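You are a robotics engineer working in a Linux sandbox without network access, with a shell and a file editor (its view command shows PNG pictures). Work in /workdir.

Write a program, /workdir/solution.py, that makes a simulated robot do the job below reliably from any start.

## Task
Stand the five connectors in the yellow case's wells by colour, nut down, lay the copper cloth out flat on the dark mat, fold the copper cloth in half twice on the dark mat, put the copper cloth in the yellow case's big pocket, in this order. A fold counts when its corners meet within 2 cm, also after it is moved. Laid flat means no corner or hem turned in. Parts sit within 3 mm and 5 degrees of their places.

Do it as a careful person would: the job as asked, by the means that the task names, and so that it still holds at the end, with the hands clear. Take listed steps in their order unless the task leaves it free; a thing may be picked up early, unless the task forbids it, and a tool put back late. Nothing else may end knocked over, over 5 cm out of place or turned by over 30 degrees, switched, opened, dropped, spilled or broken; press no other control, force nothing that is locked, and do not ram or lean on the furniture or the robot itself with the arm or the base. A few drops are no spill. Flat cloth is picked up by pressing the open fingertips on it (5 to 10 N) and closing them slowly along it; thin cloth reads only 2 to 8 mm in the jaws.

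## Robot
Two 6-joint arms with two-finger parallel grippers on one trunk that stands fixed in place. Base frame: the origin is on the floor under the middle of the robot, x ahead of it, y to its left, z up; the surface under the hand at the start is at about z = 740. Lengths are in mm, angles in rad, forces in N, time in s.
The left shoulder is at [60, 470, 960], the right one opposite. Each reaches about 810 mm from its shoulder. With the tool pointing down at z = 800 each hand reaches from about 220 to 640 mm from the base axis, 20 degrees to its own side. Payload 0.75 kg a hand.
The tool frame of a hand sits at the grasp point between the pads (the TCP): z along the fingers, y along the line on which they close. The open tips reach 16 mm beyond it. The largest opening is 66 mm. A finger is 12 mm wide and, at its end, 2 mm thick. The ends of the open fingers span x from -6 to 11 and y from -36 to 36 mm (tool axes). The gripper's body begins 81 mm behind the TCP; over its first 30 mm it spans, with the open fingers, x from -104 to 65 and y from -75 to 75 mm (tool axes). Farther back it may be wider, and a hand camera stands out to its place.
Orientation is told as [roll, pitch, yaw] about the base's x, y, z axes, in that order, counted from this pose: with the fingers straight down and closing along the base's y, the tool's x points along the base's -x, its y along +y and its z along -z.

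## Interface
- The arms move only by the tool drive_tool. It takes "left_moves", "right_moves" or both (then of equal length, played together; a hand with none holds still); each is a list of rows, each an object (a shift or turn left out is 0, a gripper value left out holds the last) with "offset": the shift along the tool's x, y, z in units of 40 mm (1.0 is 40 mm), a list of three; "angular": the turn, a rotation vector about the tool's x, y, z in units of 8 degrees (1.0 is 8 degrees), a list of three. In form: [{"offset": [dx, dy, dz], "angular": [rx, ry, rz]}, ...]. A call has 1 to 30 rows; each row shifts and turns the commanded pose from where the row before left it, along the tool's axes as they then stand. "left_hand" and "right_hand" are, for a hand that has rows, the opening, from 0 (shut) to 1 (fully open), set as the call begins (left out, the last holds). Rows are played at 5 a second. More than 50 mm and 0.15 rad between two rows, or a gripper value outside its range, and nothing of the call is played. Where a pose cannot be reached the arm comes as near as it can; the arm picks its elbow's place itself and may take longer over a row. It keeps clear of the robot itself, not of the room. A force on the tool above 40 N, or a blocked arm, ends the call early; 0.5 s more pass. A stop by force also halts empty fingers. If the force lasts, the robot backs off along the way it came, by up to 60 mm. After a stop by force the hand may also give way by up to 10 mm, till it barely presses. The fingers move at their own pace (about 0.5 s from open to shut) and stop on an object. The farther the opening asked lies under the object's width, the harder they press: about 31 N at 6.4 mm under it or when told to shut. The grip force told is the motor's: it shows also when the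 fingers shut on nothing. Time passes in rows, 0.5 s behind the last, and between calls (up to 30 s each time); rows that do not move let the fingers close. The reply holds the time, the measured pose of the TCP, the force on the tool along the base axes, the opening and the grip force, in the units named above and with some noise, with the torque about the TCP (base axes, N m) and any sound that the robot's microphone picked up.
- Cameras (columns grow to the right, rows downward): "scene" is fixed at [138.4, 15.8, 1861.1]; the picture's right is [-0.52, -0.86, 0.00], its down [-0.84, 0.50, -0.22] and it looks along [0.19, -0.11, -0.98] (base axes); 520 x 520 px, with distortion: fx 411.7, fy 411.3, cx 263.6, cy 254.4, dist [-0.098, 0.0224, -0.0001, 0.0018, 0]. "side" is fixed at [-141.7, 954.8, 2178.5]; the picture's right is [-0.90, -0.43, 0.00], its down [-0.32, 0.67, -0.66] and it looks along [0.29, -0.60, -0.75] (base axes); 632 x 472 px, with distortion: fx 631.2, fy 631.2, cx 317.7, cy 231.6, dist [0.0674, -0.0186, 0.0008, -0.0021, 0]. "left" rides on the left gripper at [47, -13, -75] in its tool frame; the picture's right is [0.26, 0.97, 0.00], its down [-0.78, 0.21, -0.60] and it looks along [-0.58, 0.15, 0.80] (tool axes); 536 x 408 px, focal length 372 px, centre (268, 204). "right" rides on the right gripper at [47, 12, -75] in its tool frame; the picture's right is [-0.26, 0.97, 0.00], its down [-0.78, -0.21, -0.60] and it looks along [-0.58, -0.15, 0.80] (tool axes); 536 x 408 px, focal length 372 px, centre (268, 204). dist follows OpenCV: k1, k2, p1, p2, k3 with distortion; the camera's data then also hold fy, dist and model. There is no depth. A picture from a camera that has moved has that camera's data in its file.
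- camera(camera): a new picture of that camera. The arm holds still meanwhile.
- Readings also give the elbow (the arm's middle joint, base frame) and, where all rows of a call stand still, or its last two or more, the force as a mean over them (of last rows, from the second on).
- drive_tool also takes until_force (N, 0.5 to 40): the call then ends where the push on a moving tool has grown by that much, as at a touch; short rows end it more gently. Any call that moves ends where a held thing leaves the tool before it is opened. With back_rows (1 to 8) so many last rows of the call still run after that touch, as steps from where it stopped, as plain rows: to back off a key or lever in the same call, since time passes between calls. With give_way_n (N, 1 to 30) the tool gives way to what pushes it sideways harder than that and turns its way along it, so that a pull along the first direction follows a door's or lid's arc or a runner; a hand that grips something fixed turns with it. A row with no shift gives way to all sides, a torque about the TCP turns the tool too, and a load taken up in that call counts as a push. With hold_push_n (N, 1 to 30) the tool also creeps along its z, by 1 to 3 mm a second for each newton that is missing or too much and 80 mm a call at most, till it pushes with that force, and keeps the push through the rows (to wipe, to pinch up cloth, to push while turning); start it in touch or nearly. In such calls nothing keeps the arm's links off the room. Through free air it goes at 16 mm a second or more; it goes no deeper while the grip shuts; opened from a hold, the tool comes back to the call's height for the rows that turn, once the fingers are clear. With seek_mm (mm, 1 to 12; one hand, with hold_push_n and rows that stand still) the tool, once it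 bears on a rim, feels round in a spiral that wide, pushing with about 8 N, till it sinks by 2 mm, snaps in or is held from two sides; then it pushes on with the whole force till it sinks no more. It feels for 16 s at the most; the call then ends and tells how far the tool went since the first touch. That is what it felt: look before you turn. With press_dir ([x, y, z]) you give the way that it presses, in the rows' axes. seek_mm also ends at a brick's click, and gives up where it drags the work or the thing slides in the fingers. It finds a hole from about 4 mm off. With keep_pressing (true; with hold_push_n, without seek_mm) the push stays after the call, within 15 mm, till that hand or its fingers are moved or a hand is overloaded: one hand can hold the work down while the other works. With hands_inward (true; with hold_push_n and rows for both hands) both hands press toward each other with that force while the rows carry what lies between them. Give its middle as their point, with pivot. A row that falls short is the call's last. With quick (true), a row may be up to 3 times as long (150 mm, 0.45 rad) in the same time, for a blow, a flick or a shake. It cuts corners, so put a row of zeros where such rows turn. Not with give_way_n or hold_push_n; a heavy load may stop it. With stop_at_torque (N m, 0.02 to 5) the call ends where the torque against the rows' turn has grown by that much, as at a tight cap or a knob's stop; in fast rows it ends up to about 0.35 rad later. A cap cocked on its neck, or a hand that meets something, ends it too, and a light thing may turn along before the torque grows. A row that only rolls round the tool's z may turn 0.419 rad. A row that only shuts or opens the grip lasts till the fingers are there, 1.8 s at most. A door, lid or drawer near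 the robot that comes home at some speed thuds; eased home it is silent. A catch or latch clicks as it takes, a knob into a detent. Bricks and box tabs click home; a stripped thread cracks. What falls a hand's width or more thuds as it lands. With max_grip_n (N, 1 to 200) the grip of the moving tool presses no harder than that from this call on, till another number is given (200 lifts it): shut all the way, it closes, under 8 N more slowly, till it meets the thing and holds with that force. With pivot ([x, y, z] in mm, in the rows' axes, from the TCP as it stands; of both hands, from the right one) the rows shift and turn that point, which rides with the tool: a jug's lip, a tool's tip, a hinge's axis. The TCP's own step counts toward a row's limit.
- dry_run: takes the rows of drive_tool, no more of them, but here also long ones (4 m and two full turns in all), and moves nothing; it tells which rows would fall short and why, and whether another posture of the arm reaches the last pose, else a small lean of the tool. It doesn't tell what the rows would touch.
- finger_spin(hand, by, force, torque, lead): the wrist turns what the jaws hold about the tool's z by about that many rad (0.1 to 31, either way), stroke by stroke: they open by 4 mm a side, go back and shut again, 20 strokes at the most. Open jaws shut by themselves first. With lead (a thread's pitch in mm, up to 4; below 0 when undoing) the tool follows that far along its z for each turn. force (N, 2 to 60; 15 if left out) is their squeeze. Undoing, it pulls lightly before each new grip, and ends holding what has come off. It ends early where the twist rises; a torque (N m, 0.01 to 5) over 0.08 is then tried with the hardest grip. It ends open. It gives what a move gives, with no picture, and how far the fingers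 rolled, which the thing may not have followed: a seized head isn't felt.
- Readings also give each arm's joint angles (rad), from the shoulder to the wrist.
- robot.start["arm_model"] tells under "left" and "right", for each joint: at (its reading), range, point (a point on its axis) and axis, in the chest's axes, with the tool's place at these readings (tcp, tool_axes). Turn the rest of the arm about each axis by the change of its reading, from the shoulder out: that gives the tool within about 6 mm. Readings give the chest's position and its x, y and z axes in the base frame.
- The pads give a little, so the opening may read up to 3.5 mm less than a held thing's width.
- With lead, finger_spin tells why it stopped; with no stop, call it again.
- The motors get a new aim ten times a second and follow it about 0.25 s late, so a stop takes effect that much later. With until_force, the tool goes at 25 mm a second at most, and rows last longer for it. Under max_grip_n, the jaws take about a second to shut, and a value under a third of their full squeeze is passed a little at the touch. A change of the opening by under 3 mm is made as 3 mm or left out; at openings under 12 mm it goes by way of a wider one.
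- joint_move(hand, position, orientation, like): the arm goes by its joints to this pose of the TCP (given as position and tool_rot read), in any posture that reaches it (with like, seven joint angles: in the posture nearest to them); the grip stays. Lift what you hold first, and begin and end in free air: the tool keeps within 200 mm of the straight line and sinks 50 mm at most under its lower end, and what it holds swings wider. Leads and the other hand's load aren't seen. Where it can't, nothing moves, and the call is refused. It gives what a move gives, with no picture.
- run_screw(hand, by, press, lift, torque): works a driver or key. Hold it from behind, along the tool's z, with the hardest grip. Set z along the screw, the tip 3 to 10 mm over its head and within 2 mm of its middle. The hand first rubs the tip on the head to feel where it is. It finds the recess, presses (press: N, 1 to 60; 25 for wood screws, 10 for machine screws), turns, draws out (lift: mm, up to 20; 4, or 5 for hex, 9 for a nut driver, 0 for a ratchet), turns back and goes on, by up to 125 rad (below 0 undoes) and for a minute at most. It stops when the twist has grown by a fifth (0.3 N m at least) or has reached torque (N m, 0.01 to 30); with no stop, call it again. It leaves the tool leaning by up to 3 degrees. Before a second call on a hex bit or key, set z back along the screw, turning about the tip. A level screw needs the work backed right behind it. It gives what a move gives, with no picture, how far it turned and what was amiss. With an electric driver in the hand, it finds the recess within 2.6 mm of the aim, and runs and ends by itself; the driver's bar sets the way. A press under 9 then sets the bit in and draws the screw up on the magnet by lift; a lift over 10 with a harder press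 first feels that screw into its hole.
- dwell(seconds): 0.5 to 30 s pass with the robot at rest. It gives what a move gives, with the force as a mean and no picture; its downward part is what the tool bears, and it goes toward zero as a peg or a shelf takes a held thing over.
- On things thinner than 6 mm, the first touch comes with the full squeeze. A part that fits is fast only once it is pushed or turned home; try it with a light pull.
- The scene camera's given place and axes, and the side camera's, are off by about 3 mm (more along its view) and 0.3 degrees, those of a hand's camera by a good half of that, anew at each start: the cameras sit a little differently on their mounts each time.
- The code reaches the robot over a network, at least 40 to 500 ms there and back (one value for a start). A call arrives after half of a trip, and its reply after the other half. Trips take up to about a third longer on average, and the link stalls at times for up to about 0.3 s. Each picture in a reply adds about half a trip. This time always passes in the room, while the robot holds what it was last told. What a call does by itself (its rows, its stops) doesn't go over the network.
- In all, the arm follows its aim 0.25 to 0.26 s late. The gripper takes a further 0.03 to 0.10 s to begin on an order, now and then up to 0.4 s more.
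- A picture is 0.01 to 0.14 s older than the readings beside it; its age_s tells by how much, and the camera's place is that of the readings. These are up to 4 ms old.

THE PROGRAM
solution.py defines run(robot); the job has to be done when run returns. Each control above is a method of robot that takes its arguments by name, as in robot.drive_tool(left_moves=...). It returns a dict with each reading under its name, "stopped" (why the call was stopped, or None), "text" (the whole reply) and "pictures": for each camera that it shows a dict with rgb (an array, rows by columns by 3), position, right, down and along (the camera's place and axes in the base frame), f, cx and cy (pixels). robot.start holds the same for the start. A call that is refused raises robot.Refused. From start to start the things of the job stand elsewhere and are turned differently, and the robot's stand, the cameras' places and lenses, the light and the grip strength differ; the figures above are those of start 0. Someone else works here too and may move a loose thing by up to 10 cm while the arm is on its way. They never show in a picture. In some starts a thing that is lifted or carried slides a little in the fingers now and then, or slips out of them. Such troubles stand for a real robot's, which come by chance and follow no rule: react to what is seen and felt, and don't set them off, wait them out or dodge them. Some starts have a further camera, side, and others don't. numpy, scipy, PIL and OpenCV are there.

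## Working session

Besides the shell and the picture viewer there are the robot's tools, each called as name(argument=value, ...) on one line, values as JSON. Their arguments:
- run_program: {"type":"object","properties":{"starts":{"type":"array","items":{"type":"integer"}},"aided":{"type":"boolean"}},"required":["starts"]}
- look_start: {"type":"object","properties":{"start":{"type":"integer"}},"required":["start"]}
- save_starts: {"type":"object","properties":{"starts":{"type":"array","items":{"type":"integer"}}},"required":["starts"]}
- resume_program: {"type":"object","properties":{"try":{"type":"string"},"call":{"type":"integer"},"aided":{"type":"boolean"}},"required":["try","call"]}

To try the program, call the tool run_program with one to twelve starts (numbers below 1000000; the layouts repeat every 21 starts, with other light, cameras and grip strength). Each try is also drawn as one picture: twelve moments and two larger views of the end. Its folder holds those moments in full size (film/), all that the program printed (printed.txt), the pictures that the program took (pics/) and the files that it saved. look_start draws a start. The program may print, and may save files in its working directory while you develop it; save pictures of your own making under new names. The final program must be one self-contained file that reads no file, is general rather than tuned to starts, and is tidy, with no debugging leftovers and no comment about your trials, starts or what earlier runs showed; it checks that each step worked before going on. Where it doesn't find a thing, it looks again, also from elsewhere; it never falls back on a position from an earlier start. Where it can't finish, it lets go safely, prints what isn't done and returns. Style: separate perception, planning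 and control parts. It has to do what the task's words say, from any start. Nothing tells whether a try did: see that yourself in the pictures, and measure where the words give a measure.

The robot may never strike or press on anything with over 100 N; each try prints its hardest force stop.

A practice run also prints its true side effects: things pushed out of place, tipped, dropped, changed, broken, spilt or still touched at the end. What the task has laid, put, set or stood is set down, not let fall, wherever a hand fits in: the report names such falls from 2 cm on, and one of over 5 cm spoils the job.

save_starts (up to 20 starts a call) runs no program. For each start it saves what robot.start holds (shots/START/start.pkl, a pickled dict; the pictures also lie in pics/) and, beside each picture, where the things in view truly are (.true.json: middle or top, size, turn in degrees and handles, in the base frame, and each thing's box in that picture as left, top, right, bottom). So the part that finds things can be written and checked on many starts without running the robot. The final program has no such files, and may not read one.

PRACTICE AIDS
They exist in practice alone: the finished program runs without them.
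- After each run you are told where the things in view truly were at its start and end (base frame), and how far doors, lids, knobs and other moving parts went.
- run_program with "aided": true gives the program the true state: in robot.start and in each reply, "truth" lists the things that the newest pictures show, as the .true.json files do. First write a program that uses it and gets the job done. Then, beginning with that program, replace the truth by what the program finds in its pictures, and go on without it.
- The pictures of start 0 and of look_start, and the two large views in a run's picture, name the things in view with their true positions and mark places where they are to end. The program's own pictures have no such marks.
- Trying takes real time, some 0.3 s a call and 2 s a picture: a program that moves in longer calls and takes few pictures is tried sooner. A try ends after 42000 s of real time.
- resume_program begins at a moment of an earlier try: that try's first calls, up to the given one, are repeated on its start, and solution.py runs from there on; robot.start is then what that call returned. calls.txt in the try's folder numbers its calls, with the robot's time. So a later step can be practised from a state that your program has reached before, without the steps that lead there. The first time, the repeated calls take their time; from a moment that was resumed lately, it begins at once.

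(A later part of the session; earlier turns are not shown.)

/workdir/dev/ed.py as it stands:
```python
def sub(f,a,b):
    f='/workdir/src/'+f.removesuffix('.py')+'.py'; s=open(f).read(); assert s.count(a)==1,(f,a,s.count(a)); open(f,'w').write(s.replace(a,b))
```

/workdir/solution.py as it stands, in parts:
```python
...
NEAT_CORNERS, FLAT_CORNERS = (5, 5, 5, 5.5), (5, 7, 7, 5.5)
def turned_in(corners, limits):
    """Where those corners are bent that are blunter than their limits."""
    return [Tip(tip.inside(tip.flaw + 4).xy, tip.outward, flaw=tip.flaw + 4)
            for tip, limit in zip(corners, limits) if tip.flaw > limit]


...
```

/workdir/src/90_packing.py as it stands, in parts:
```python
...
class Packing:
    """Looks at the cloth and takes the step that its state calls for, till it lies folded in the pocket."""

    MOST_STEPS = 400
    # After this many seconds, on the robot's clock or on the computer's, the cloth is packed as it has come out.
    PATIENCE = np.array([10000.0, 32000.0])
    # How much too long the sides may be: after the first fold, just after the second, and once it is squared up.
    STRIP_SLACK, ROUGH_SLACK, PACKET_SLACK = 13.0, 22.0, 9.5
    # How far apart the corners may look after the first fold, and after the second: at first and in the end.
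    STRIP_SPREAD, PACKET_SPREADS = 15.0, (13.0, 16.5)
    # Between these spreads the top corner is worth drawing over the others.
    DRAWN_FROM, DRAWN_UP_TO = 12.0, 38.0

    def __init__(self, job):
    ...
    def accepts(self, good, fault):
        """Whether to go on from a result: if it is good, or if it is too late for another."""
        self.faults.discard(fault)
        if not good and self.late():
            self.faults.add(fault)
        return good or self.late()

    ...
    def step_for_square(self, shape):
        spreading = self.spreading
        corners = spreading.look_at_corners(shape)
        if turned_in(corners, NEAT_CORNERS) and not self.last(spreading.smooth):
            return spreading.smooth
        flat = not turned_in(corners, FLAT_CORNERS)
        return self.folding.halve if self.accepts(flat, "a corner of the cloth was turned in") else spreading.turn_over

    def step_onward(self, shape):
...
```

```bash
cd /workdir; sed -n 300,362p src/80_cloth.py; cat dev/build.py; cat dev/e60.py; cat dev/c13.py; cat dev/t150.py
```

```text
        return max(340, self.job.mat[0] - 108)

    def put_down(self, hand):
        self.release({hand: raised(self.rig.pose(hand), MAT_Z + self.LAY_HEIGHT - self.tips(hand)[2])})

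    def open_out(self, shape):
        """From a heap by way of a roll and a triangle, which show the corners one after the other."""
        tip, x = best_tip(self.arms["left"], shape), self.roll_line()
        for tries_left in (2, 1, 0):
            if not self.held:
                self.take({"left": tip})
            self.draw_out(shape.middle, x)
            shape = self.shape()
            tip = shape.farthest((0.0, -1.0))
            if hangs_over(shape, self.job.mat):
                x += 45
                continue
            if norm(tip.xy - self.tips("left")[:2]) > self.FULL_ROLL or not tries_left:
                break
            self.put_down("left")
        self.take({"right": tip})
        corner = self.lay_triangle()
        neighbours = [tip for tip in self.shape().tips()
                      if -55 < norm(tip.xy - corner.xy) - CLOTH_SIDE < 35 and tip.xy[0] < corner.xy[0] - 120]
        if not neighbours:
            raise Setback("no second corner shows")
        self.take({"left": neighbours[0]})
        self.lay_by_edge(SAME_FACE)

    def draw_out(self, start, x):
        """Hangs the cloth from the left hand and draws it out to the left: a corner ends up as its tail."""
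        hold, leftward = self.held["left"], way(np.pi / 2)
        yaw_as_it_lay, hold.face = hold.yaw + hold.turn(leftward), OTHER_FACE
        if abs(yaw_as_it_lay) < abs(hold.yaw + hold.turn(leftward)):
            hold.face = SAME_FACE

        def station(xy, height, share=1.0):
            return self.station({"left": xy}, height, {"left": share * hold.turn(leftward)})

        self.carry([self.lift_off(["left"]), station(start, 250, 0.4), station((x + 20, 180), 475, 0.8),
                    station((x, -75), 470)], pace=30, rest=4)
        self.carry([station((x, y), height) for y, height in ((-55, 390), (95, 250), (300, 60), (385, 30))], pace=24)

    def lay_triangle(self):
        """Lifts the roll by both ends and lays it so that its loose corners point to the robot.

        The right hand keeps its corner. Gives where that lies.
        """
        half = norm(self.tips("left") - self.tips("right")) / 2 - 2
        middle = np.array([545, self.job.mat[1] / 2 + 50])
        ends = {hand: Tip(middle, (0, SIDE[hand])).inside(-half - self.held[hand].depth) for hand in HANDS}

        def over(shift, height, tilt=0.0):
            return self.over(ends, height, tilt, shift)

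        self.carry([self.lift_off(HANDS), over((-205, 80), 170), over((-250, 0), 290)], pace=24, rest=4)
        self.carry([over((-235, 0), 215), over((-45, 0), 50, 0.3), over((0, 0), 26, 0.5)], pace=20)
        self.release(self.over({"left": ends["left"]}, self.LAY_HEIGHT, self.LAY_TILT))
        return ends["right"]

    def lay_again(self, shape):
        corners = shape.corners()
        self.lay_by(best_edge(self.arms, zip(corners, corners[1:] + corners[:1]), shape), shape)
import sys,glob,pickle,base64,zlib
# build.py a.py,b.py [run call]...
src=''.join(open(f).read() for f in sorted(glob.glob('/workdir/src/*.py')))
if len(sys.argv)>1:
    st={}
    for run,c in zip(sys.argv[2::2],sys.argv[3::2]):
        st[run,int(c)]=base64.b64encode(zlib.compress(pickle.load(open(f'/workdir/runs/{run}/log.pkl','rb'))['check'][int(c)])).decode()
    src+=open('/workdir/dev/harness.py').read()+f'\nSTATES={st!r}\n'+''.join(open(f).read() for f in sys.argv[1].split(','))
compile(src,'solution.py','exec')
open('/workdir/solution.py','w').write(src)
def experiment(job):
    LIMIT[0]=800
    try:
        job.survey(); print('mat',job.mat,'case',job.case)
        while True: SUM.append('END%d'%len(Packing(job).run()))
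    except TimeUp: SUM.append('TIME')
    finally: builtins.print(*SUM,'t%d'%job.rig.readings['clock'])

_tk=Handling.touch_down
def _td(self,poses,gap,push):
    _tk(self,poses,gap,push)
    if isinstance(self,Spreading) and gap in (30,38):
        self.rig.look(list(poses)[0]); c=corners_now(self.job)
        for h in poses if c is not None else []:
            k=norm(c[:,:2]-self.tips(h)[:2]).argmin(); d=c[k]-self.tips(h); y=self.rig.tool(h)[:2,1]
            print('   [%d] DOWN'%NCALL[0],h[0],gap,'c%d'%k,'along %.0f across %.0f up %.0f z %.0f'%(abs(d[:2]@y),abs(d[:2]@left_of(y)),d[2],c[k,2]-743))
Handling.touch_down=_td
_bl2=_bl
def bluntness(view,corner,z):
    r=_bl2(view,corner,z); c=corners_now(JOB[0]); t=''
    if c is not None:
        k=norm(c[:,:2]-corner.xy).argmin(); d=np.sort(norm(c-c[k]))[1:3]; t='short %.0f z %.0f sides %s c%d'%((corner.xy-c[k,:2])@corner.outward,c[k,2]-743,I(d),k)
    print('   [%d] BLUNT %.1f'%(NCALL[0],r),I(corner.xy),t); return r
import glob,re,json,numpy as np,sys
for f in sorted(sum((glob.glob('/workdir/runs/%s_*/log.txt'%r) for r in sys.argv[1:]),[])):
    print(f[14:26]); line=''; B=[]; D=[]
    for l in open(f):
        m=re.match(r'(\[\d+\]) (OPEN_OUT|LAY_AGAIN|TURN_OVER|SMOOTH|HALVE|QUARTER|FETCH) t=(\d+)',l)
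        if m:
            if line: print(line)
            line='  %s %s t%s'%(m[1],m[2][:5],m[3]); B=[]
        m=re.search(r'DOWN (\w) (\d+) (c\d) along (\d+) across (\d+) up (-?\d+) z (-?\d+)',l)
        if m: line+=' %s%s:%s(%s,%s,z%s)'%(m[1],m[2],m[3],m[4],m[5],m[7])
        if 'gaps' in l and line.split()[1] not in('HALVE','QUART'): line+='='+l.split('gaps')[1].split(' at')[0].replace(' ','')
        if 'FACE' in l: line+=' F'+l.split()[2]
        if 'SETBACK' in l: line+=' !'+l.split('SETBACK')[1].strip()[:50]
        if 'SHAPE' in l: line+=' <'+l.split()[2].split('/')[1][2:]+'>' if '/0' in l or '/1' in l else ''
        m=re.search(r'BLUNT ([-\d.]+) \S+ short (-?\d+) z (-?\d+) sides \S+ (c\d)',l)
        if m:
            B.append('%s %.0f/%s/%s'%(m[4],float(m[1]),m[2],m[3]))
            if len(B)==4: line+='\n          nR %s  fR %s  fL %s  nL %s'%(B[3],B[1],B[0],B[2]); B=[]
        if 'STRIP' in l: line+=' '+l.split('STRIP')[1].strip()
        if 'STACK' in l: line+='\n          '+l.split('STACK')[1].strip()
    print(line)
```

```bash
cd /workdir/dev; python3 t150.py 090 | cut -c1-260
```

```text
090_start272
 <21>
  [40] OPEN_ t76 l30:c2(3,0,z-3)=[0.0] l38:c2(14,1,z-2)=[1.7] <37> r30:c0(1,0,z-1)=[0.0] r38:c0(8,0,z0)=[0.0]=[2.2] <5> l30:c3(5,2,z0)=[1.5] F1 <87>
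  [171] LAY_A t285 l30:c2(0,6,z6) r30:c1(0,0,z2)=[1.8,1.5] F-1 <0>
          nR c1 2/4/1  fR c0 2/9/1  fL c3 2/3/2  nL c2 2/-1/7
  [208] HALVE t356 <51> 8.5 L [-3,4,1] R [-6,4,2]
  [234] QUART t408 <27> <26>
          9.5 offset [1,5] top [322,-57] [5,8,1] [1,8,3] [1,0,5] bottom [319,-53,743] 3d 10 <26>
          8.1 offset [3,7] top [381,-322] [2,2,1] [-2,3,2] [-4,-5,4] bottom [383,-315,745] 3d 10 <26>
  [328] FETCH t590=[2.0] <16>
  [348] OPEN_ t642 l30:c3(60,15,z0)=[0.0] l38:c3(42,1,z0)=[7.6] <34> l30:c1(1,2,z0)=[1.5] <57> r30:c3(4,2,z0)=[0.0] r38:c3(10,0,z0)=[2.0] <49> l30:c2(5,3,z0)=[0.0] l38:c2(16,1,z1)=[1.8] F1
090_start273
 <19>
  [40] OPEN_ t66 l30:c2(45,45,z-2)=[0.0] l38:c2(33,50,z-2)=[0.0]=[2.7] <37> l30:c0(2,1,z-1)=[0.0] l38:c0(12,1,z0)=[2.0] <46> r30:c2(2,0,z-1)=[0.0] r38:c2(12,1,z0)=[2.0] <55> l30:c1(3,2,z0)=[1.6] F1 <96>
  [213] LAY_A t295 l30:c0(0,4,z3) r30:c3(26,27,z19)=[1.6,1.6] F-1 !the cloth has left the fingers <26>
  [240] OPEN_ t337 l30:c3(56,53,z31)=[0.0] l38:c3(35,51,z32)=[12.1] !stopped in row 29 (left hand): the held thing left <19>
  [278] OPEN_ t385 l30:c0(75,32,z0)=[1.6] <37> l30:c1(0,1,z0)=[1.6] <61> r30:c3(27,20,z0)=[0.0] r38:c3(14,19,z0)=[2.3] <47> l30:c0(5,1,z0)=[0.0] l38:c0(13,1,z0)=[2.0] F1 <92>
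          nR c3 19/41/0  fR c2 0/14/12  fL c1 0/10/6  nL c0 2/5/0
  [425] SMOOT t598 <92>
          nR c3 23/60/0  fR c2 1/11/13  fL c1 1/12/6  nL c0 2/3/0
  [449] TURN_ t638 l30:c1(0,4,z3) r30:c2(1,1,z0)=[1.6,0.0] r38:c2(8,1,z6)=[2.0] F-1 <98>
          nR c2 1/-5/0  fR c3 22/48/26  fL c0 0/6/9  nL c1 1/2/1
  [504] SMOOT t718 <99>
          nR c2 1/-3/0  fR c3 1/19/24  fL c0 0/7/9  nL c1 1/0/1
  [528] HALVE t759 <51> 4.6 L [-3,1,3] R [-4,1,0]
090_start274
 <21>
  [40] OPEN_ t64 l30:c2(5,2,z-2)=[0.0] l38:c2(17,0,z-2)=[1.7] <42> r30:c0(2,1,z-1)=[0.0] r38:c0(15,1,z0)=[1.7] <46> l30:c3(1,7,z11)=[1.4] F1 <0>
          nR c0 1/2/2  fR c1 1/7/2  fL c2 1/6/5  nL c3 1/4/8
  [156] HALVE t229 <51> 4.6 L [-1,-4,10] R [-7,-3,1]
  [182] QUART t273 <27> <27>
          24.6 offset [-24,1] top [347,-55] [3,2,2] [13,7,3] [19,0,14] bottom [323,-54,743] 3d 24 <26>
          11.0 offset [-8,8] top [328,-59] [-2,2,1] [-3,4,3] [0,-4,15] bottom [323,-54,743] 3d 16 <26>
          17.2 offset [1,16] top [380,-333] [0,1,2] [0,3,3] [0,-13,12] bottom [381,-316,745] 3d 18
  [290] FETCH t451=[2.0] <19>
  [310] OPEN_ t498 l30:c0(4,5,z0)=[1.4] <34> l30:c2(3,3,z0)=[0.3] l38:c2(12,1,z0)=[1.7] <37> r30:c0(2,2,z3)=[1.7] <5> l30:c3(4,6,z19)=[1.7] F1 <98>
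          nR c0 0/-1/12  fR c1 0/9/4  fL c2 0/5/1  nL c3 4/9/15
  [433] HALVE t688 <5> 15.6 L [5,-13,18] R [-2,-4,11]
  [459] FETCH t733=[0.0]=[2.0] <35>
  [492] OPEN_ t794 l30:c1(3,7,z11)=[1.4]
090_start275
 <23>
  [40] OPEN_ t69 l30:c2(3,1,z-2)=[0.0] l38:c2(7,3,z-2)=[1.8] <38> r30:c0(47,46,z2)=[0.0] r38:c0(39,44,z2)=[1.9] <55> l30:c3(23,12,z0)=[1.8] F1 <81>
  [151] LAY_A t234 l30:c2(4,0,z2) r30:c1(8,19,z0)=[1.8,2.2] F-1 <0>
          nR c1 11/29/18  fR c0 0/3/5  fL c3 19/10/16  nL c2 1/5/0
  [190] SMOOT t300 <0>
          nR c1 5/14/16  fR c0 0/-0/5  fL c3 18/6/14  nL c2 1/4/0
  [229] TURN_ t364 l30:c3(3,1,z3) r30:c0(3,3,z0)=[1.7,0.0] r38:c0(14,2,z6)=[1.9] F-1 <0>
          nR c0 1/4/0  fR c1 11/6/0  fL c2 0/-0/6  nL c3 1/6/0
  [286] SMOOT t449 <99>
          nR c0 1/2/0  fR c1 12/15/0  fL c2 1/-2/5  nL c3 1/8/0
  [310] TURN_ t493 l30:c2(2,1,z-1) r30:c1(8,3,z0)=[0.0,2.2] l38:c2(12,1,z5)=[3.4] F-1 <0>
          nR c1 8/24/9  fR c0 0/-1/0  fL c3 1/0/4  nL c2 2/7/2
  [365] SMOOT t579 <99>
          nR c1 7/15/10  fR c0 1/-2/0  fL c3 1/3/4  nL c2 3/6/2
  [389] TURN_ t621 l30:c3(2,4,z0) r30:c0(3,5,z-1)=[1.7,0.0] r38:c0(14,2,z0)=[2.4] F-1 <99>
          nR c0 1/4/6  fR c1 9/9/0  fL c2 1/3/6  nL c3 1/7/0
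  [444] SMOOT t705 <0>
          nR c0 1/5/5  fR c1 12/15/0  fL c2 0/2/6  nL c3 2/7/0
  [468] TURN_ t747 l30:c2(4,0,z0) r30:c1(7,13,z0)=[0.0,1.9] l38:c2(14,2,z3)=[3.1] F-1 <0>
          nR c1 16/27/9  fR c0 1/3/0  fL c3 1/1/5  nL c2 2/5/5
090_start276
 <17>
  [40] OPEN_ t71 l30:c2(3,7,z-2)=[0.0] l38:c2(16,5,z-2)=[2.3] <36> l30:c0(5,2,z0)=[0.0] l38:c0(18,4,z8)=[12.0] <37> r30:c2(28,50,z6)=[0.0] r38:c2(15,51,z2)=[9.9] <42> l30:c1(6,0,z-1)=[0.0] l38:c1(5,4,z1)=[2.3] F1 <47>
  [214] OPEN_ t320 l30:c1(5,6,z0)=[0.0] l38:c1(7,5,z3)=[2.3] <43> r30:c3(7,1,z0)=[1.8] <46> l30:c0(1,8,z0)=[0.0] l38:c0(14,7,z0)=[1.8] F1 <96>
          nR c3 1/1/3  fR c2 0/5/5  fL c1 0/23/20  nL c0 0/-1/12
  [332] HALVE t504 <53>
  [354] FETCH t548=[2.6] <42>
  [374] OPEN_ t592 l30:c1(12,9,z-2)=[1.8] <5> <54> r30:c3(10,6,z0)=[0.0] r38:c3(21,7,z0)=[2.1] <61> l30:c0(5,5,z0)=[0.0] l38:c0(16,9,z0)=[2.3] F1 <0>
          nR c3 10/5/0  fR c2 0/1/4  fL c1 8/24/10  nL c0 3/4/0
  [497] SMOOT t788 <97>
          nR c3 6/-2/0  fR c2 0/-0/4  fL c1 0/15/10  nL c0 1/5/0
090_start277
 <24>
  [40] OPEN_ t65 l30:c2(6,2,z-2)=[0.0] l38:c2(18,1,z-1)=[2.0] <36> r30:c0(0,5,z-1)=[0.0] r38:c0(14,5,z0)=[1.7] <45> l30:c1(9,1,z0)=[2.0] F1 <86>
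  [153] LAY_A t222 l30:c2(3,11,z0) r30:c3(1,4,z0)=[0.0,1.5] l38:c2(8,9,z4)=[1.7] F-1 <99>
          nR c3 1/-3/2  fR c0 2/10/0  fL c1 1/22/19  nL c2 1/-7/0
  [208] HALVE t301 <51> 8.4 L [-6,4,3] R [-5,1,2]
  [233] QUART t345 <25> <26>
          8.2 offset [-7,3] top [391,-56] [1,3,0] [3,5,1] [6,2,7] bottom [378,-55,743] 3d 9 <26>
          6.6 offset [0,6] top [435,-325] [1,2,1] [1,2,3] [1,-3,10] bottom [429,-320,745] 3d 10 <26>
  [328] FETCH t505=[1.9] <18>
  [348] OPEN_ t553 l30:c2(46,60,z0)=[0.0] l38:c2(6,55,z0)=[2.4] <32> l30:c0(1,5,z0)=[0.0] l38:c0(13,7,z1)=[2.0] <4> r30:c2(14,5,z0)=[0.0] r38:c2(6,0,z14)=[2.2] <39> l30:c1(7,8,z8)=[0.9] l38:c1(17,4,z16)=[2.4] F1 <67>
  [527] LAY_A t786 l30:c0(2,10,z0) r30:c3(2,2,z7)=[0.0,1.2] l38:c0(9,9,z0)=[1.5] F-1
090_start278
 <19>
  [40] OPEN_ t65 l30:c2(49,54,z-2)=[0.0] l38:c2(39,57,z-2)=[3.6] <32> l30:c0(0,10,z13)=[0.0] l38:c0(14,5,z7)=[1.8] <42> r30:c2(2,5,z0)=[0.0] r38:c2(20,8,z-1)=[0.0]=[2.1] <53> l30:c3(3,2,z1)=[1.5] F1 <99>
          nR c2 6/7/0  fR c1 0/3/0  fL c0 -0/2/3  nL c3 1/5/4
  [220] SMOOT t302 <99>
          nR c2 1/-0/0  fR c1 0/2/0  fL c0 0/2/3  nL c3 1/5/4
  [244] HALVE t341 <51> 9.3 L [-4,-6,8] R [-6,-3,0]
  [269] QUART t385 <27>
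  [316] FETCH t462=[0.0]=[1.8] <42>
  [348] OPEN_ t522 l30:c1(1,7,z0)=[1.5] <46> r30:c3(2,0,z3)=[1.2] <49> l30:c0(1,1,z0)=[0.0] l38:c2(8,3,z-1)=[1.5] F1 <99>
          nR c3 0/5/6  fR c2 2/2/0  fL c1 1/3/5  nL c0 1/4/4
  [447] HALVE t671 <49> 11.3 L [-3,-2,6] R [-4,0,6]
  [473] QUART t717 <27> <26>
          24.5 offset [-24,6] top [337,-58] [-1,3,2] [15,10,4] [19,-1,11] bottom [318,-55,743] 3d 22
090_start279
 <21>
  [40] OPEN_ t81 l30:c2(53,53,z-2)=[0.0] l38:c2(44,50,z-2)=[2.7] <37> l30:c0(1,2,z0)=[0.0] l38:c0(13,2,z4)=[1.7] <46> r30:c2(3,0,z0)=[0.0] r38:c2(15,2,z0)=[2.0] <52> l30:c1(0,2,z0)=[1.4] F1 <99>
          nR c2 6/6/0  fR c3 0/9/10  fL c0 0/4/2  nL c1 1/3/5
  [199] SMOOT t362 <99>
          nR c2 2/0/0  fR c3 0/9/9  fL c0 0/5/2  nL c1 2/3/5
  [223] HALVE t409 <5> 10.6 L [-3,-8,5] R [-5,-4,1]
  [249] QUART t464 <26> <26>
          22.8 offset [-17,-6] top [348,-52] [2,4,4] [8,7,3] [20,8,7] bottom [326,-60,748] 3d 23 <26>
          12.5 offset [-6,-6] top [334,-50] [0,6,2] [1,9,5] [5,9,8] bottom [326,-60,747] 3d 13 <26>
          11.3 offset [-8,1] top [397,-316] [2,3,3] [4,7,6] [11,3,8] bottom [387,-318,749] 3d 14 <26>
  [359] FETCH t684=[2.0] <18>
  [379] OPEN_ t739 l30:c2(42,43,z0)=[0.0] l38:c2(29,40,z0)=[2.4] <33> l30:c3(9,4,z9)=[1.0]
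```

```bash
cd /workdir/dev; cat > p100.py <<'EOF'
from ed import sub
f='/workdir/src/90_packing.py'
sub(f,"PATIENCE = np.array([10000.0, 32000.0])","PATIENCE = np.array([12000.0, 32000.0])")
sub(f,'''        flat = not turned_in(corners, FLAT_CORNERS)
        return self.folding.halve if self.accepts(flat, "a corner of the cloth was turned in") else spreading.turn_over
''','''        if self.accepts(not turned_in(corners, FLAT_CORNERS), "a corner of the cloth was turned in"):
            return self.folding.halve
        return spreading.turn_over if self.history[-7:].count(spreading.turn_over) < 3 else spreading.fetch
''')
EOF
cat ed.py; PYTHONPATH=. python3 p100.py; python3 lint.py | head -30; python3 build.py; wc /workdir/solution.py; sed -n 1,30p /workdir/solution.py; nproc
```

```text
def sub(f,a,b):
    f='/workdir/src/'+f.removesuffix('.py')+'.py'; s=open(f).read(); assert s.count(a)==1,(f,a,s.count(a)); open(f,'w').write(s.replace(a,b))
unused local a set_tone
unused local b set_tone
unused local along box
unused local pixels best_camera_turn
unused local normals best_camera_turn
unused local ring silhouette
unused local well search
unused local stations __init__
unused local box corners
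unused local middles side_middles
unused local cloth __init__
unused local lean standing_grip
unused local pivot holding_poses
unused local chest __init__
unused local height descend
unused local bearing put_in
unused local inward locate
unused local shift let_go
unused local turns let_go
unused local height let_go
unused local corner open_out
unused local half lay_triangle
unused local middle lay_triangle
unused local middle lay_by_edge
unused local shift over
unused local half halve
attrs? set()
long lines 0 of 2764
  2764  15438 133372 /workdir/solution.py
"""Packs a range test kit: five connectors into their wells, then the copper cloth,
spread out and folded twice on the mat, into the big pocket.

Parts: geometry, perception, planning, control, and the job that ties them together.
Lengths are in mm, angles in rad. A pose is [x, y, z, yaw, lean_x, lean_y]: the place of
the TCP, the heading of the hand, and the way and angle by which the fingers lean.
"""
import itertools
import time

import cv2
import numpy as np
from scipy import ndimage
from scipy.optimize import least_squares
from scipy.spatial.transform import Rotation

# ======================================================================================
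# Geometry
# ======================================================================================

HANDS = ("left", "right")
UP = np.array([0.0, 0.0, 1.0])
FINGERS_DOWN = np.diag([-1.0, 1.0, -1.0])
TIP = 16.0
FINGER_HALF = 6.0
FULL_GAP = 66.0
DEG = np.pi / 180

TABLE_Z = 740.0
MAT_Z = 742.0
2Traceback (most recent call last):
  File "/workdir/dev/p100.py", line 3, in <module>
    sub(f,"PATIENCE = np.array([10000.0, 32000.0])","PATIENCE = np.array([12000.0, 32000.0])")
    ~~~^^^^^^^^^^^^^^^^^^^^^^^^^^^^^^^^^^^^^^^^^^^^^^^^^^^^^^^^^^^^^^^^^^^^^^^^^^^^^^^^^^^^^^^
  File "/workdir/dev/ed.py", line 2, in sub
    f='/workdir/src/'+f.removesuffix('.py')+'.py'; s=open(f).read(); assert s.count(a)==1,(f,a,s.count(a)); open(f,'w').write(s.replace(a,b))
                                                     ~~~~^^^
FileNotFoundError: [Errno 2] No such file or directory: '/workdir/src//workdir/src/90_packing.py'
```

```bash
cd /workdir/dev; sed -i "s#f='/workdir/src/90_packing.py'#f='90_packing'#" p100.py; PYTHONPATH=. python3 p100.py; python3 lint.py | grep -v "unused local"; python3 build.py; cp -r ../src ../old/src_091; cp ../solution.py ../old/solution_091.py; diff ../old/solution_082.py ../solution.py
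```

```text
attrs? set()
long lines 0 of 2765
1332c1332
< NEAT_CORNERS, FLAT_CORNERS = (9, 5, 5, 9), (9, 7, 7, 9)
---
> NEAT_CORNERS, FLAT_CORNERS = (5, 5, 5, 5.5), (5, 7, 7, 5.5)
2043,2044c2043,2045
< # Pinches that are tried one after another till one holds.
< ONE_LAYER = [Pinch(38, 12, 5), Pinch(46, 16, 5), Pinch(56, 21, 6)]
---
> # Pinches that are tried one after another till one holds. A deep one may double a limp tip, a shallow one
> # slides over a stiff tip.
> ONE_LAYER = [Pinch(30, 0.5, 5), Pinch(38, 12, 5), Pinch(46, 16, 5), Pinch(56, 21, 6)]
2139c2140
<         for inward in (50, 0):
---
>         for inward in (28, -22):
2359,2361d2359
<     def lay_by_near_edge(self, shape):
<         self.lay_by(share_out(self.arms, sorted(shape.corners(), key=lambda tip: tip.xy[0])[:2])[1], shape)
< 
2640c2638
<     PATIENCE = np.array([10000.0, 32000.0])
---
>     PATIENCE = np.array([12000.0, 32000.0])
2690,2691c2688,2689
<         if self.last(folding.square_up) and self.DRAWN_FROM < spread < self.DRAWN_UP_TO:
<             if norm(top_shift(folding.stack)) > 5:
---
>         if self.DRAWN_FROM < spread < self.DRAWN_UP_TO:
>             if norm(top_shift(folding.stack)) > 5 * (1 + self.repeats(folding.draw_top)):
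2705,2706c2703
<         bent = turned_in(corners, FLAT_CORNERS)
<         if self.accepts(not bent, "a corner of the cloth was turned in"):
---
>         if self.accepts(not turned_in(corners, FLAT_CORNERS), "a corner of the cloth was turned in"):
2708,2709c2705
<         face_up = spreading.turn_over in self.history[-2:] and all(dent.outward[0] < 0 for dent in bent)
<         return spreading.lay_by_near_edge if face_up else spreading.turn_over
---
>         return spreading.turn_over if self.history[-7:].count(spreading.turn_over) < 3 else spreading.fetch
```

run_program(starts=[280,281,282,283,284,285,286,287,288,289,290,291])

```text
start 280: the program ran to its end; ended at 5830 s after 3621 calls; force stops 0; side effects: none; picture: runs/091_start280/film.png
truly, at the start (base frame, mm): red attenuator middle [284.0, -481.0, 768.0], turned 99.0 degrees; orange attenuator middle [291.0, -554.0, 768.0], turned 72.0 degrees; blue attenuator middle [291.0, -317.0, 768.0], turned 33.0 degrees; white finned load middle [342.0, -613.0, 769.0], turned 69.0 degrees; green stub aerial middle [286.0, -374.0, 780.0], turned -111.0 degrees; copper cloth middle [446.0, 298.0, 762.0], its own corners [[521.0, 363.0, 744.0], [442.0, 302.0, 741.0], [377.0, 201.0, 741.0], [519.0, 336.0, 742.0]], 19% lying open; dark mat top [480.0, -80.0, 742.0], turned -90.0 degrees; yellow case's big pocket top [515.0, -425.0, 744.0], turned -90.0 degrees; yellow case middle [485.0, -425.0, 757.0], turned -90.0 degrees
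truly, at the end (base frame, mm): red attenuator middle [372.0, -340.0, 778.0], turned -172.0 degrees; orange attenuator middle [373.0, -380.0, 778.0], turned 8.0 degrees; blue attenuator middle [372.0, -422.0, 778.0], turned 60.0 degrees; white finned load middle [373.0, -468.0, 779.0], turned 71.0 degrees; green stub aerial middle [373.0, -512.0, 790.0], turned -46.0 degrees; copper cloth middle [507.0, -447.0, 749.0], its own corners [[426.0, -379.0, 759.0], [429.0, -376.0, 745.0], [432.0, -374.0, 746.0], [427.0, -373.0, 745.0]], 26% lying open; dark mat top [480.0, -80.0, 742.0], turned -90.0 degrees; yellow case's big pocket top [516.0, -425.0, 744.0], turned -90.0 degrees
026 s: corners cut off by 0.5, 0.5, 3.1, 3.9 mm
 4026 s: halve: the cloth covers 103% of its size
 4071 s: corners 17.8 and 8.0 mm apart
 4071 s: fetch: the cloth covers 53% of its size
 4113 s: open_out: the cloth covers 39% of its size
 4274 s: corners cut off by 1.3, 1.2, 0.4, 6.6 mm
 4274 s: smooth: the cloth covers 101% of its size
 4314 s: corners cut off by 2.6, 0.6, 0.2, 1.6 mm
 4314 s: halve: the cloth covers 102% of its size
 4359 s: corners 3.3 and 9.2 mm apart
 4359 s: quarter: the cloth covers 53% of its size
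 4436 s: square_up: the cloth covers 26% of its size
 4474 s: corners 23.6 mm apart, the top one off by [ -5. -18.]
 4474 s: draw_top: the cloth covers 26% of its size
 4496 s: corners 23.4 mm apart, the top one off by [-5. -8.]
 4496 s: fetch: the cloth covers 27% of its size
 4546 s: open_out: the cloth covers 16% of its size
 4769 s: corners cut off by 1.9, 5.1, 0.5, 0.9 mm
 4769 s: smooth: the cloth covers 97% of its size
 4810 s: corners cut off by 2.1, 21.0, 0.0, 1.0 mm
 4810 s: turn_over: the cloth covers 100% of its size
 4877 s: lay_again: the cloth covers 102% of its size
 4958 s: corners cut off by 3.1, 16.4, 1.6, 0.5 mm
 4958 s: smooth: the cloth covers 103% of its size
 4999 s: corners cut off by 2.0, 17.5, 0.5, 1.2 mm
 4999 s: turn_over: the cloth covers 103% of its size
 5070 s: lay_again: the cloth covers 103% of its size
 5149 s: corners cut off by 2.0, 15.9, 0.7, 11.8 mm
 5149 s: smooth: the cloth covers 103% of its size
 5208 s: corners cut off by 1.6, 24.4, 1.0, 3.5 mm
 5208 s: turn_over: the cloth covers 102% of its size
 5259 s: lay_again: the cloth covers 102% of its size
 5342 s: corners cut off by 1.0, 17.0, 0.3, 10.0 mm
 5342 s: smooth: the cloth covers 103% of its size
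 5402 s: corners cut off by 0.5, 23.4, 1.0, 3.2 mm
 5402 s: turn_over: the cloth covers 101% of its size
 5452 s: lay_again: the cloth covers 102% of its size
 5520 s: lay_again: the cloth covers 104% of its size
 5599 s: corners cut off by 1.4, 0.9, 1.7, 1.2 mm
 5599 s: halve: the cloth covers 104% of its size
 5646 s: corners 11.7 and 10.9 mm apart
 5646 s: quarter: the cloth covers 53% of its size
 5722 s: square_up: the cloth covers 25% of its size
 5760 s: corners 15.8 mm apart, the top one off by [ -1. -15.]
 5760 s: draw_top: the cloth covers 27% of its size
 5782 s: corners 10.6 mm apart, the top one off by [  0. -10.]
 5782 s: stow: the cloth covers 27% of its size
 5827 s: corners 8.3 mm apart, the top one off by [-0. -8.]
 5830 s: done

start 281: the program ran to its end; ended at 5146 s after 3224 calls; force stops 2, the hardest at 45 N; side effects: none; picture: runs/091_start281/film.png
truly, at the start (base frame, mm): red attenuator middle [316.0, -553.0, 768.0], turned 145.0 degrees; orange attenuator middle [228.0, -382.0, 768.0], turned -102.0 degrees; blue attenuator middle [251.0, -270.0, 768.0], turned -72.0 degrees; white finned load middle [248.0, -507.0, 769.0], turned -63.0 degrees; green stub aerial middle [252.0, -315.0, 780.0], turned -121.0 degrees; copper cloth middle [384.0, 288.0, 761.0], its own corners [[430.0, 375.0, 753.0], [382.0, 299.0, 741.0], [318.0, 186.0, 741.0], [440.0, 306.0, 748.0]], 20% lying open; dark mat top [430.0, -30.0, 742.0], turned -90.0 degrees; yellow case's big pocket top [465.0, -375.0, 744.0], turned -90.0 degrees; yellow case middle [435.0, -375.0, 757.0], turned -90.0 degrees; leaflet middle [770.0, -148.0, 873.0], turned -103.0 degrees
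truly, at the end (base frame, mm): red attenuator middle [334.0, -293.0, 778.0], turned -110.0 degrees; orange attenuator middle [334.0, -333.0, 778.0], turned -22.0 degrees; blue attenuator middle [336.0, -374.0, 778.0], turned -72.0 degrees; white finned load middle [336.0, -421.0, 779.0], turned -62.0 degrees; green stub aerial middle [337.0, -464.0, 790.0], turned -63.0 degrees; copper cloth middle [476.0, -388.0, 748.0], its own corners [[398.0, -317.0, 753.0], [400.0, -314.0, 745.0], [398.0, -310.0, 748.0], [396.0, -310.0, 750.0]], 26% lying open; dark mat top [430.0, -30.0, 742.0], turned -90.0 degrees; yellow case's big pocket top [479.0, -375.0, 744.0], turned -89.0 degrees
part, the top one off by [ 14. -21.]
 3175 s: draw_top: the cloth covers 26% of its size
 3198 s: corners 10.4 mm apart, the top one off by [ 7. -8.]
 3198 s: fetch: the cloth covers 26% of its size
 3238 s: open_out: the cloth covers 32% of its size
 3419 s: corners cut off by 0.5, 0.4, 3.4, 1.3 mm
 3419 s: halve: the cloth covers 103% of its size
 3464 s: corners 18.3 and 4.6 mm apart
 3464 s: fetch: the cloth covers 53% of its size
 3524 s: open_out: the cloth covers 35% of its size
 3671 s: corners cut off by 0.0, 1.6, 1.3, 1.9 mm
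 3671 s: halve: the cloth covers 103% of its size
 3714 s: corners 10.3 and 4.7 mm apart
 3714 s: quarter: the cloth covers 53% of its size
 3816 s: square_up: the cloth covers 27% of its size
 3853 s: corners 37.8 mm apart, the top one off by [ 22. -27.]
 3853 s: draw_top: the cloth covers 28% of its size
 3875 s: corners 29.4 mm apart, the top one off by [ 23. -18.]
 3875 s: draw_top: the cloth covers 28% of its size
 3896 s: corners 31.0 mm apart, the top one off by [ 26. -16.]
 3896 s: draw_top: the cloth covers 29% of its size
 3914 s: fetch: the cloth covers 31% of its size
 3956 s: open_out: the cloth covers 42% of its size
 4102 s: corners cut off by 10.2, 0.0, 1.4, 1.1 mm
 4102 s: smooth: the cloth covers 102% of its size
 4141 s: corners cut off by 12.3, 0.5, 1.4, 0.8 mm
 4141 s: turn_over: the cloth covers 102% of its size
 4221 s: corners cut off by 0.3, 3.9, 0.0, 9.9 mm
 4221 s: smooth: the cloth covers 101% of its size
 4260 s: corners cut off by 2.4, 3.5, 0.4, 3.5 mm
 4260 s: halve: the cloth covers 103% of its size
 4305 s: corners 7.8 and 5.2 mm apart
 4305 s: quarter: the cloth covers 53% of its size
 4381 s: fetch: the cloth covers 29% of its size
 4442 s: open_out: the cloth covers 46% of its size
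 4578 s: open_out: the cloth covers 49% of its size
 4718 s: no second corner shows
 4724 s: fetch: the cloth covers 38% of its size
 4770 s: open_out: the cloth covers 25% of its size
 4916 s: corners cut off by 1.2, 0.5, 0.5, 3.5 mm
 4916 s: halve: the cloth covers 104% of its size
 4961 s: corners 5.0 and 4.0 mm apart
 4961 s: quarter: the cloth covers 53% of its size
 5042 s: square_up: the cloth covers 27% of its size
 5078 s: corners 12.9 mm apart, the top one off by [ 9. -9.]
 5078 s: draw_top: the cloth covers 27% of its size
 5100 s: corners 6.3 mm apart, the top one off by [ 5. -4.]
 5100 s: stow: the cloth covers 27% of its size
 5143 s: corners 5.8 mm apart, the top one off by [ 2. -5.]
 5146 s: done

start 282: the program ran to its end; ended at 3432 s after 1917 calls; force stops 0; side effects: none; picture: runs/091_start282/film.png
truly, at the start (base frame, mm): red attenuator middle [290.0, -597.0, 768.0], turned -3.0 degrees; orange attenuator middle [230.0, -367.0, 768.0], turned 110.0 degrees; blue attenuator middle [242.0, -275.0, 768.0], turned -104.0 degrees; white finned load middle [339.0, -549.0, 769.0], turned -81.0 degrees; green stub aerial middle [232.0, -323.0, 780.0], turned -105.0 degrees; copper cloth middle [467.0, 310.0, 759.0], its own corners [[514.0, 401.0, 744.0], [465.0, 325.0, 741.0], [407.0, 205.0, 741.0], [538.0, 373.0, 741.0]], 23% lying open; dark mat top [430.0, -30.0, 742.0], turned -90.0 degrees; yellow case's big pocket top [465.0, -375.0, 744.0], turned -90.0 degrees; yellow case middle [435.0, -375.0, 757.0], turned -90.0 degrees
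truly, at the end (base frame, mm): red attenuator middle [319.0, -293.0, 778.0], turned 111.0 degrees; orange attenuator middle [319.0, -334.0, 778.0], turned -115.0 degrees; blue attenuator middle [319.0, -375.0, 778.0], turned -75.0 degrees; white finned load middle [320.0, -421.0, 779.0], turned -80.0 degrees; green stub aerial middle [321.0, -465.0, 790.0], turned 164.0 degrees; copper cloth middle [458.0, -392.0, 748.0], its own corners [[376.0, -328.0, 752.0], [377.0, -322.0, 745.0], [376.0, -321.0, 747.0], [379.0, -316.0, 749.0]], 26% lying open; dark mat top [430.0, -30.0, 742.0], turned -90.0 degrees; yellow case's big pocket top [463.0, -376.0, 744.0], turned -89.0 degrees
covers 103% of its size
 1468 s: corners cut off by 6.8, 1.2, 5.3, 2.1 mm
 1468 s: smooth: the cloth covers 104% of its size
 1535 s: corners cut off by 1.0, 1.0, 6.8, 2.2 mm
 1535 s: halve: the cloth covers 104% of its size
 1586 s: corners 18.0 and 4.2 mm apart
 1586 s: fetch: the cloth covers 53% of its size
 1633 s: open_out: the cloth covers 29% of its size
 1909 s: corners cut off by 15.7, 6.1, 3.7, 2.2 mm
 1909 s: smooth: the cloth covers 103% of its size
 1968 s: corners cut off by 14.4, 0.6, 2.4, 2.1 mm
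 1968 s: turn_over: the cloth covers 102% of its size
 2058 s: corners cut off by 1.4, 12.0, 0.6, 0.8 mm
 2058 s: smooth: the cloth covers 104% of its size
 2104 s: corners cut off by 1.6, 7.9, 0.5, 0.9 mm
 2104 s: turn_over: the cloth covers 103% of its size
 2194 s: corners cut off by 10.1, 1.9, 1.7, 0.4 mm
 2194 s: smooth: the cloth covers 103% of its size
 2238 s: corners cut off by 2.3, 2.4, 1.0, 0.5 mm
 2238 s: halve: the cloth covers 103% of its size
 2288 s: corners 7.1 and 4.3 mm apart
 2288 s: quarter: the cloth covers 54% of its size
 2374 s: square_up: the cloth covers 26% of its size
 2416 s: corners 16.7 mm apart, the top one off by [  9. -14.]
 2416 s: draw_top: the cloth covers 26% of its size
 2439 s: corners 12.2 mm apart, the top one off by [  4. -11.]
 2439 s: fetch: the cloth covers 27% of its size
 2483 s: open_out: the cloth covers 34% of its size
 2656 s: lay_again: the cloth covers 96% of its size
 2744 s: corners cut off by 0.7, 1.1, 0.3, 9.9 mm
 2744 s: smooth: the cloth covers 104% of its size
 2788 s: corners cut off by 0.6, 0.3, 0.2, 2.8 mm
 2788 s: halve: the cloth covers 105% of its size
 2839 s: corners 8.0 and 7.2 mm apart
 2839 s: quarter: the cloth covers 54% of its size
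 2925 s: square_up: the cloth covers 28% of its size
 2966 s: corners 21.0 mm apart, the top one off by [15. -2.]
 2966 s: draw_top: the cloth covers 28% of its size
 2993 s: corners 15.6 mm apart, the top one off by [  9. -12.]
 2993 s: fetch: the cloth covers 28% of its size
 3037 s: open_out: the cloth covers 44% of its size
 3202 s: corners cut off by 3.5, 0.5, 0.9, 1.4 mm
 3202 s: halve: the cloth covers 104% of its size
 3253 s: corners 8.8 and 14.2 mm apart
 3253 s: quarter: the cloth covers 53% of its size
 3339 s: square_up: the cloth covers 26% of its size
 3380 s: corners 9.6 mm apart, the top one off by [ 2. -4.]
 3380 s: stow: the cloth covers 27% of its size
 3428 s: corners 11.9 mm apart, the top one off by [-2. -8.]
 3432 s: done

start 283: the program ran to its end; ended at 12042 s after 6200 calls; force stops 26, the hardest at 46 N; side effects: none; picture: runs/091_start283/film.png
truly, at the start (base frame, mm): red attenuator middle [260.0, -393.0, 768.0], turned -94.0 degrees; orange attenuator middle [312.0, -530.0, 768.0], turned 177.0 degrees; blue attenuator middle [239.0, -267.0, 768.0], turned -89.0 degrees; white finned load middle [295.0, -594.0, 769.0], turned 68.0 degrees; green stub aerial middle [258.0, -348.0, 780.0], turned -85.0 degrees; copper cloth middle [457.0, 287.0, 759.0], its own corners [[514.0, 366.0, 754.0], [463.0, 298.0, 741.0], [391.0, 175.0, 743.0], [511.0, 325.0, 747.0]], 21% lying open; dark mat top [430.0, -30.0, 742.0], turned -90.0 degrees; yellow case's big pocket top [465.0, -375.0, 744.0], turned -90.0 degrees; yellow case middle [435.0, -375.0, 757.0], turned -90.0 degrees
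truly, at the end (base frame, mm): red attenuator middle [323.0, -290.0, 778.0], turned -95.0 degrees; orange attenuator middle [323.0, -331.0, 778.0], turned -85.0 degrees; blue attenuator middle [323.0, -372.0, 778.0], turned -2.0 degrees; white finned load middle [323.0, -419.0, 779.0], turned 67.0 degrees; green stub aerial middle [323.0, -461.0, 790.0], turned -7.0 degrees; copper cloth middle [461.0, -30.0, 759.0], its own corners [[484.0, -94.0, 773.0], [410.0, -20.0, 755.0], [408.0, -33.0, 786.0], [461.0, -55.0, 743.0]], 20% lying open; dark mat top [430.0, -30.0, 742.0], turned -90.0 degrees; yellow case's big pocket top [466.0, -375.0, 744.0], turned -90.0 degrees
ow the measured one
11367 s: fetch: the cloth covers 19% of its size
11390 s: stopped in row 7 (left hand): the arm was blocked; the commanded pose is now the measured one
11397 s: open_out: the cloth covers 18% of its size
11425 s: stopped in row 14 (left hand): the arm was blocked; the commanded pose is now the measured one
11435 s: open_out: the cloth covers 19% of its size
11485 s: stopped in row 12 (left hand): the arm was blocked; the commanded pose is now the measured one
11494 s: fetch: the cloth covers 17% of its size
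11518 s: stopped in row 6 (left hand): the arm was blocked; the commanded pose is now the measured one
11529 s: open_out: the cloth covers 18% of its size
11604 s: stopped in row 11 (left hand): the held thing left the tool; the commanded pose is now the measured one
11610 s: open_out: the cloth covers 19% of its size
11638 s: stopped in row 13 (left hand): the arm was blocked; the commanded pose is now the measured one
11648 s: fetch: the cloth covers 20% of its size
11673 s: stopped in row 9 (left hand): the arm was blocked; the commanded pose is now the measured one
11683 s: open_out: the cloth covers 18% of its size
11711 s: stopped in row 10 (left hand): the held thing left the tool; the commanded pose is now the measured one
11717 s: open_out: the cloth covers 21% of its size
11745 s: stopped in row 12 (left hand): the arm was blocked; the commanded pose is now the measured one
11755 s: fetch: the cloth covers 18% of its size
11781 s: stopped in row 9 (left hand): the held thing left the tool; the commanded pose is now the measured one
11787 s: open_out: the cloth covers 16% of its size
11838 s: stopped in row 9 (left hand): the arm was blocked; the commanded pose is now the measured one
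11847 s: open_out: the cloth covers 20% of its size
11899 s: stopped in row 8 (left hand): the arm was blocked; the commanded pose is now the measured one
11908 s: fetch: the cloth covers 20% of its size
11933 s: stopped in row 6 (left hand): the force on the tool passed its limit at 40 N (the readings are from after the stop); the commanded pose is now the measured one
11940 s: open_out: the cloth covers 20% of its size
11968 s: stopped in row 13 (left hand): the arm was blocked; the commanded pose is now the measured one
11977 s: open_out: the cloth covers 16% of its size
12029 s: stopped in row 13 (left hand): the arm was blocked; the commanded pose is now the measured one
12041 s: not done: the cloth does not lie folded twice in the pocket

start 284: the program ran to its end; ended at 679 s after 426 calls; force stops 0; side effects: none; picture: runs/091_start284/film.png
truly, at the start (base frame, mm): red attenuator middle [337.0, -535.0, 768.0], turned -47.0 degrees; orange attenuator middle [243.0, -434.0, 768.0], turned 10.0 degrees; blue attenuator middle [241.0, -276.0, 768.0], turned -82.0 degrees; white finned load middle [252.0, -500.0, 769.0], turned -94.0 degrees; green stub aerial middle [251.0, -335.0, 780.0], turned -102.0 degrees; copper cloth middle [482.0, 248.0, 759.0], its own corners [[527.0, 341.0, 746.0], [482.0, 265.0, 741.0], [417.0, 141.0, 743.0], [543.0, 295.0, 741.0]], 22% lying open; dark mat top [430.0, -30.0, 742.0], turned -90.0 degrees; yellow case's big pocket top [465.0, -375.0, 744.0], turned -90.0 degrees; yellow case middle [435.0, -375.0, 757.0], turned -90.0 degrees
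truly, at the end (base frame, mm): red attenuator middle [322.0, -289.0, 778.0], turned 46.0 degrees; orange attenuator middle [321.0, -330.0, 778.0], turned 84.0 degrees; blue attenuator middle [321.0, -370.0, 778.0], turned -18.0 degrees; white finned load middle [321.0, -417.0, 779.0], turned -95.0 degrees; green stub aerial middle [321.0, -460.0, 790.0], turned -46.0 degrees; copper cloth middle [463.0, -390.0, 748.0], its own corners [[385.0, -313.0, 745.0], [390.0, -310.0, 746.0], [392.0, -308.0, 749.0], [395.0, -311.0, 754.0]], 27% lying open; dark mat top [430.0, -30.0, 742.0], turned -90.0 degrees; yellow case's big pocket top [465.0, -374.0, 744.0], turned -90.0 degrees
   78 s: seat white
  112 s: seat blue
  145 s: seat orange
  183 s: seat red
  221 s: seat green
  266 s: open_out: the cloth covers 21% of its size
  442 s: corners cut off by 3.0, 1.3, 2.6, 0.4 mm
  442 s: halve: the cloth covers 104% of its size
  489 s: corners 7.0 and 3.1 mm apart
  489 s: quarter: the cloth covers 53% of its size
  570 s: square_up: the cloth covers 27% of its size
  608 s: corners 18.3 mm apart, the top one off by [15.  1.]
  608 s: draw_top: the cloth covers 27% of its size
  631 s: corners 11.5 mm apart, the top one off by [ 8. -1.]
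  631 s: stow: the cloth covers 27% of its size
  676 s: corners 10.2 mm apart, the top one off by [ 6. -1.]
  679 s: done

start 285: the program ran to its end; ended at 12095 s after 6760 calls; force stops 3, the hardest at 44 N; side effects: none; picture: runs/091_start285/film.png
truly, at the start (base frame, mm): red attenuator middle [469.0, -589.0, 768.0], turned -82.0 degrees; orange attenuator middle [304.0, -462.0, 768.0], turned -127.0 degrees; blue attenuator middle [280.0, -304.0, 768.0], turned -98.0 degrees; white finned load middle [301.0, -533.0, 769.0], turned 56.0 degrees; green stub aerial middle [291.0, -406.0, 780.0], turned -31.0 degrees; copper cloth middle [393.0, 267.0, 758.0], its own corners [[489.0, 307.0, 744.0], [394.0, 281.0, 741.0], [291.0, 200.0, 741.0], [455.0, 246.0, 741.0]], 21% lying open; dark mat top [480.0, -30.0, 742.0], turned -90.0 degrees; yellow case's big pocket top [515.0, -375.0, 744.0], turned -90.0 degrees; yellow case middle [485.0, -375.0, 757.0], turned -90.0 degrees
truly, at the end (base frame, mm): red attenuator middle [324.0, -260.0, 780.0], turned 58.0 degrees; orange attenuator middle [344.0, -295.0, 780.0], turned -11.0 degrees; blue attenuator middle [365.0, -331.0, 779.0], turned -11.0 degrees; white finned load middle [389.0, -371.0, 780.0], turned 89.0 degrees; green stub aerial middle [410.0, -408.0, 790.0], turned 77.0 degrees; copper cloth middle [459.0, -13.0, 748.0], its own corners [[610.0, 137.0, 756.0], [295.0, 145.0, 747.0], [315.0, -177.0, 750.0], [603.0, -181.0, 748.0]], 93% lying open; dark mat top [480.0, -30.0, 742.0], turned -90.0 degrees; yellow case's big pocket top [491.0, -261.0, 746.0], turned -60.0 degrees
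where it was
10959 s: corners cut off by 0.6, 1.5, 1.6, 1.7 mm
10959 s: lay_again: the cloth covers 99% of its size
11048 s: corners cut off by 0.5, 3.5, 1.3, 1.4 mm
11048 s: halve: the cloth covers 100% of its size
11053 s: a hem is not where it was
11074 s: corners cut off by 0.9, 3.0, 1.4, 1.2 mm
11074 s: halve: the cloth covers 100% of its size
11079 s: a hem is not where it was
11100 s: corners cut off by 0.1, 3.3, 1.8, 1.9 mm
11100 s: halve: the cloth covers 100% of its size
11105 s: a hem is not where it was
11126 s: corners cut off by 1.1, 2.4, 1.4, 1.4 mm
11126 s: lay_again: the cloth covers 100% of its size
11217 s: corners cut off by 0.8, 12.5, 1.2, 0.9 mm
11217 s: smooth: the cloth covers 101% of its size
11249 s: lay_again: the cloth covers 93% of its size
11340 s: corners cut off by 0.5, 1.8, 1.2, 1.9 mm
11340 s: halve: the cloth covers 99% of its size
11344 s: a hem is not where it was
11366 s: corners cut off by 0.5, 1.9, 1.5, 1.6 mm
11366 s: halve: the cloth covers 99% of its size
11370 s: a hem is not where it was
11391 s: corners cut off by 0.3, 1.6, 1.1, 2.3 mm
11391 s: halve: the cloth covers 99% of its size
11396 s: a hem is not where it was
11417 s: corners cut off by 0.5, 1.6, 1.3, 1.3 mm
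11417 s: lay_again: the cloth covers 99% of its size
11504 s: corners cut off by 1.0, 6.3, 1.2, 1.1 mm
11504 s: smooth: the cloth covers 99% of its size
11537 s: lay_again: the cloth covers 88% of its size
11551 s: the way is blocked
11559 s: lay_again: the cloth covers 88% of its size
11648 s: corners cut off by 0.3, 3.8, 0.6, 1.5 mm
11648 s: halve: the cloth covers 99% of its size
11653 s: a hem is not where it was
11674 s: corners cut off by 0.5, 3.5, 1.1, 1.7 mm
11674 s: halve: the cloth covers 99% of its size
11679 s: a hem is not where it was
11700 s: corners cut off by 0.4, 4.0, 1.3, 1.7 mm
11700 s: halve: the cloth covers 99% of its size
11705 s: a hem is not where it was
11726 s: corners cut off by 0.5, 3.8, 1.5, 1.6 mm
11726 s: lay_again: the cloth covers 99% of its size
11812 s: corners cut off by 1.3, 6.7, 0.8, 1.0 mm
11812 s: smooth: the cloth covers 100% of its size
11844 s: lay_again: the cloth covers 88% of its size
11937 s: corners cut off by 0.0, 5.0, 1.1, 2.3 mm
11937 s: smooth: the cloth covers 99% of its size
11969 s: lay_again: the cloth covers 89% of its size
12062 s: corners cut off by 0.5, 6.6, 1.3, 1.4 mm
12062 s: smooth: the cloth covers 99% of its size
12094 s: not done: the cloth does not lie folded twice in the pocket

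start 286: the program ran to its end; ended at 4821 s after 3021 calls; force stops 0; side effects: none; picture: runs/091_start286/film.png
truly, at the start (base frame, mm): red attenuator middle [382.0, -639.0, 768.0], turned 45.0 degrees; orange attenuator middle [238.0, -474.0, 768.0], turned -114.0 degrees; blue attenuator middle [256.0, -267.0, 768.0], turned -92.0 degrees; white finned load middle [406.0, -537.0, 769.0], turned 21.0 degrees; green stub aerial middle [242.0, -375.0, 780.0], turned -101.0 degrees; copper cloth middle [429.0, 324.0, 758.0], its own corners [[467.0, 413.0, 741.0], [422.0, 339.0, 741.0], [369.0, 225.0, 741.0], [512.0, 363.0, 742.0]], 22% lying open; dark mat top [430.0, -30.0, 742.0], turned -90.0 degrees; yellow case's big pocket top [465.0, -375.0, 744.0], turned -90.0 degrees; yellow case middle [435.0, -375.0, 757.0], turned -90.0 degrees
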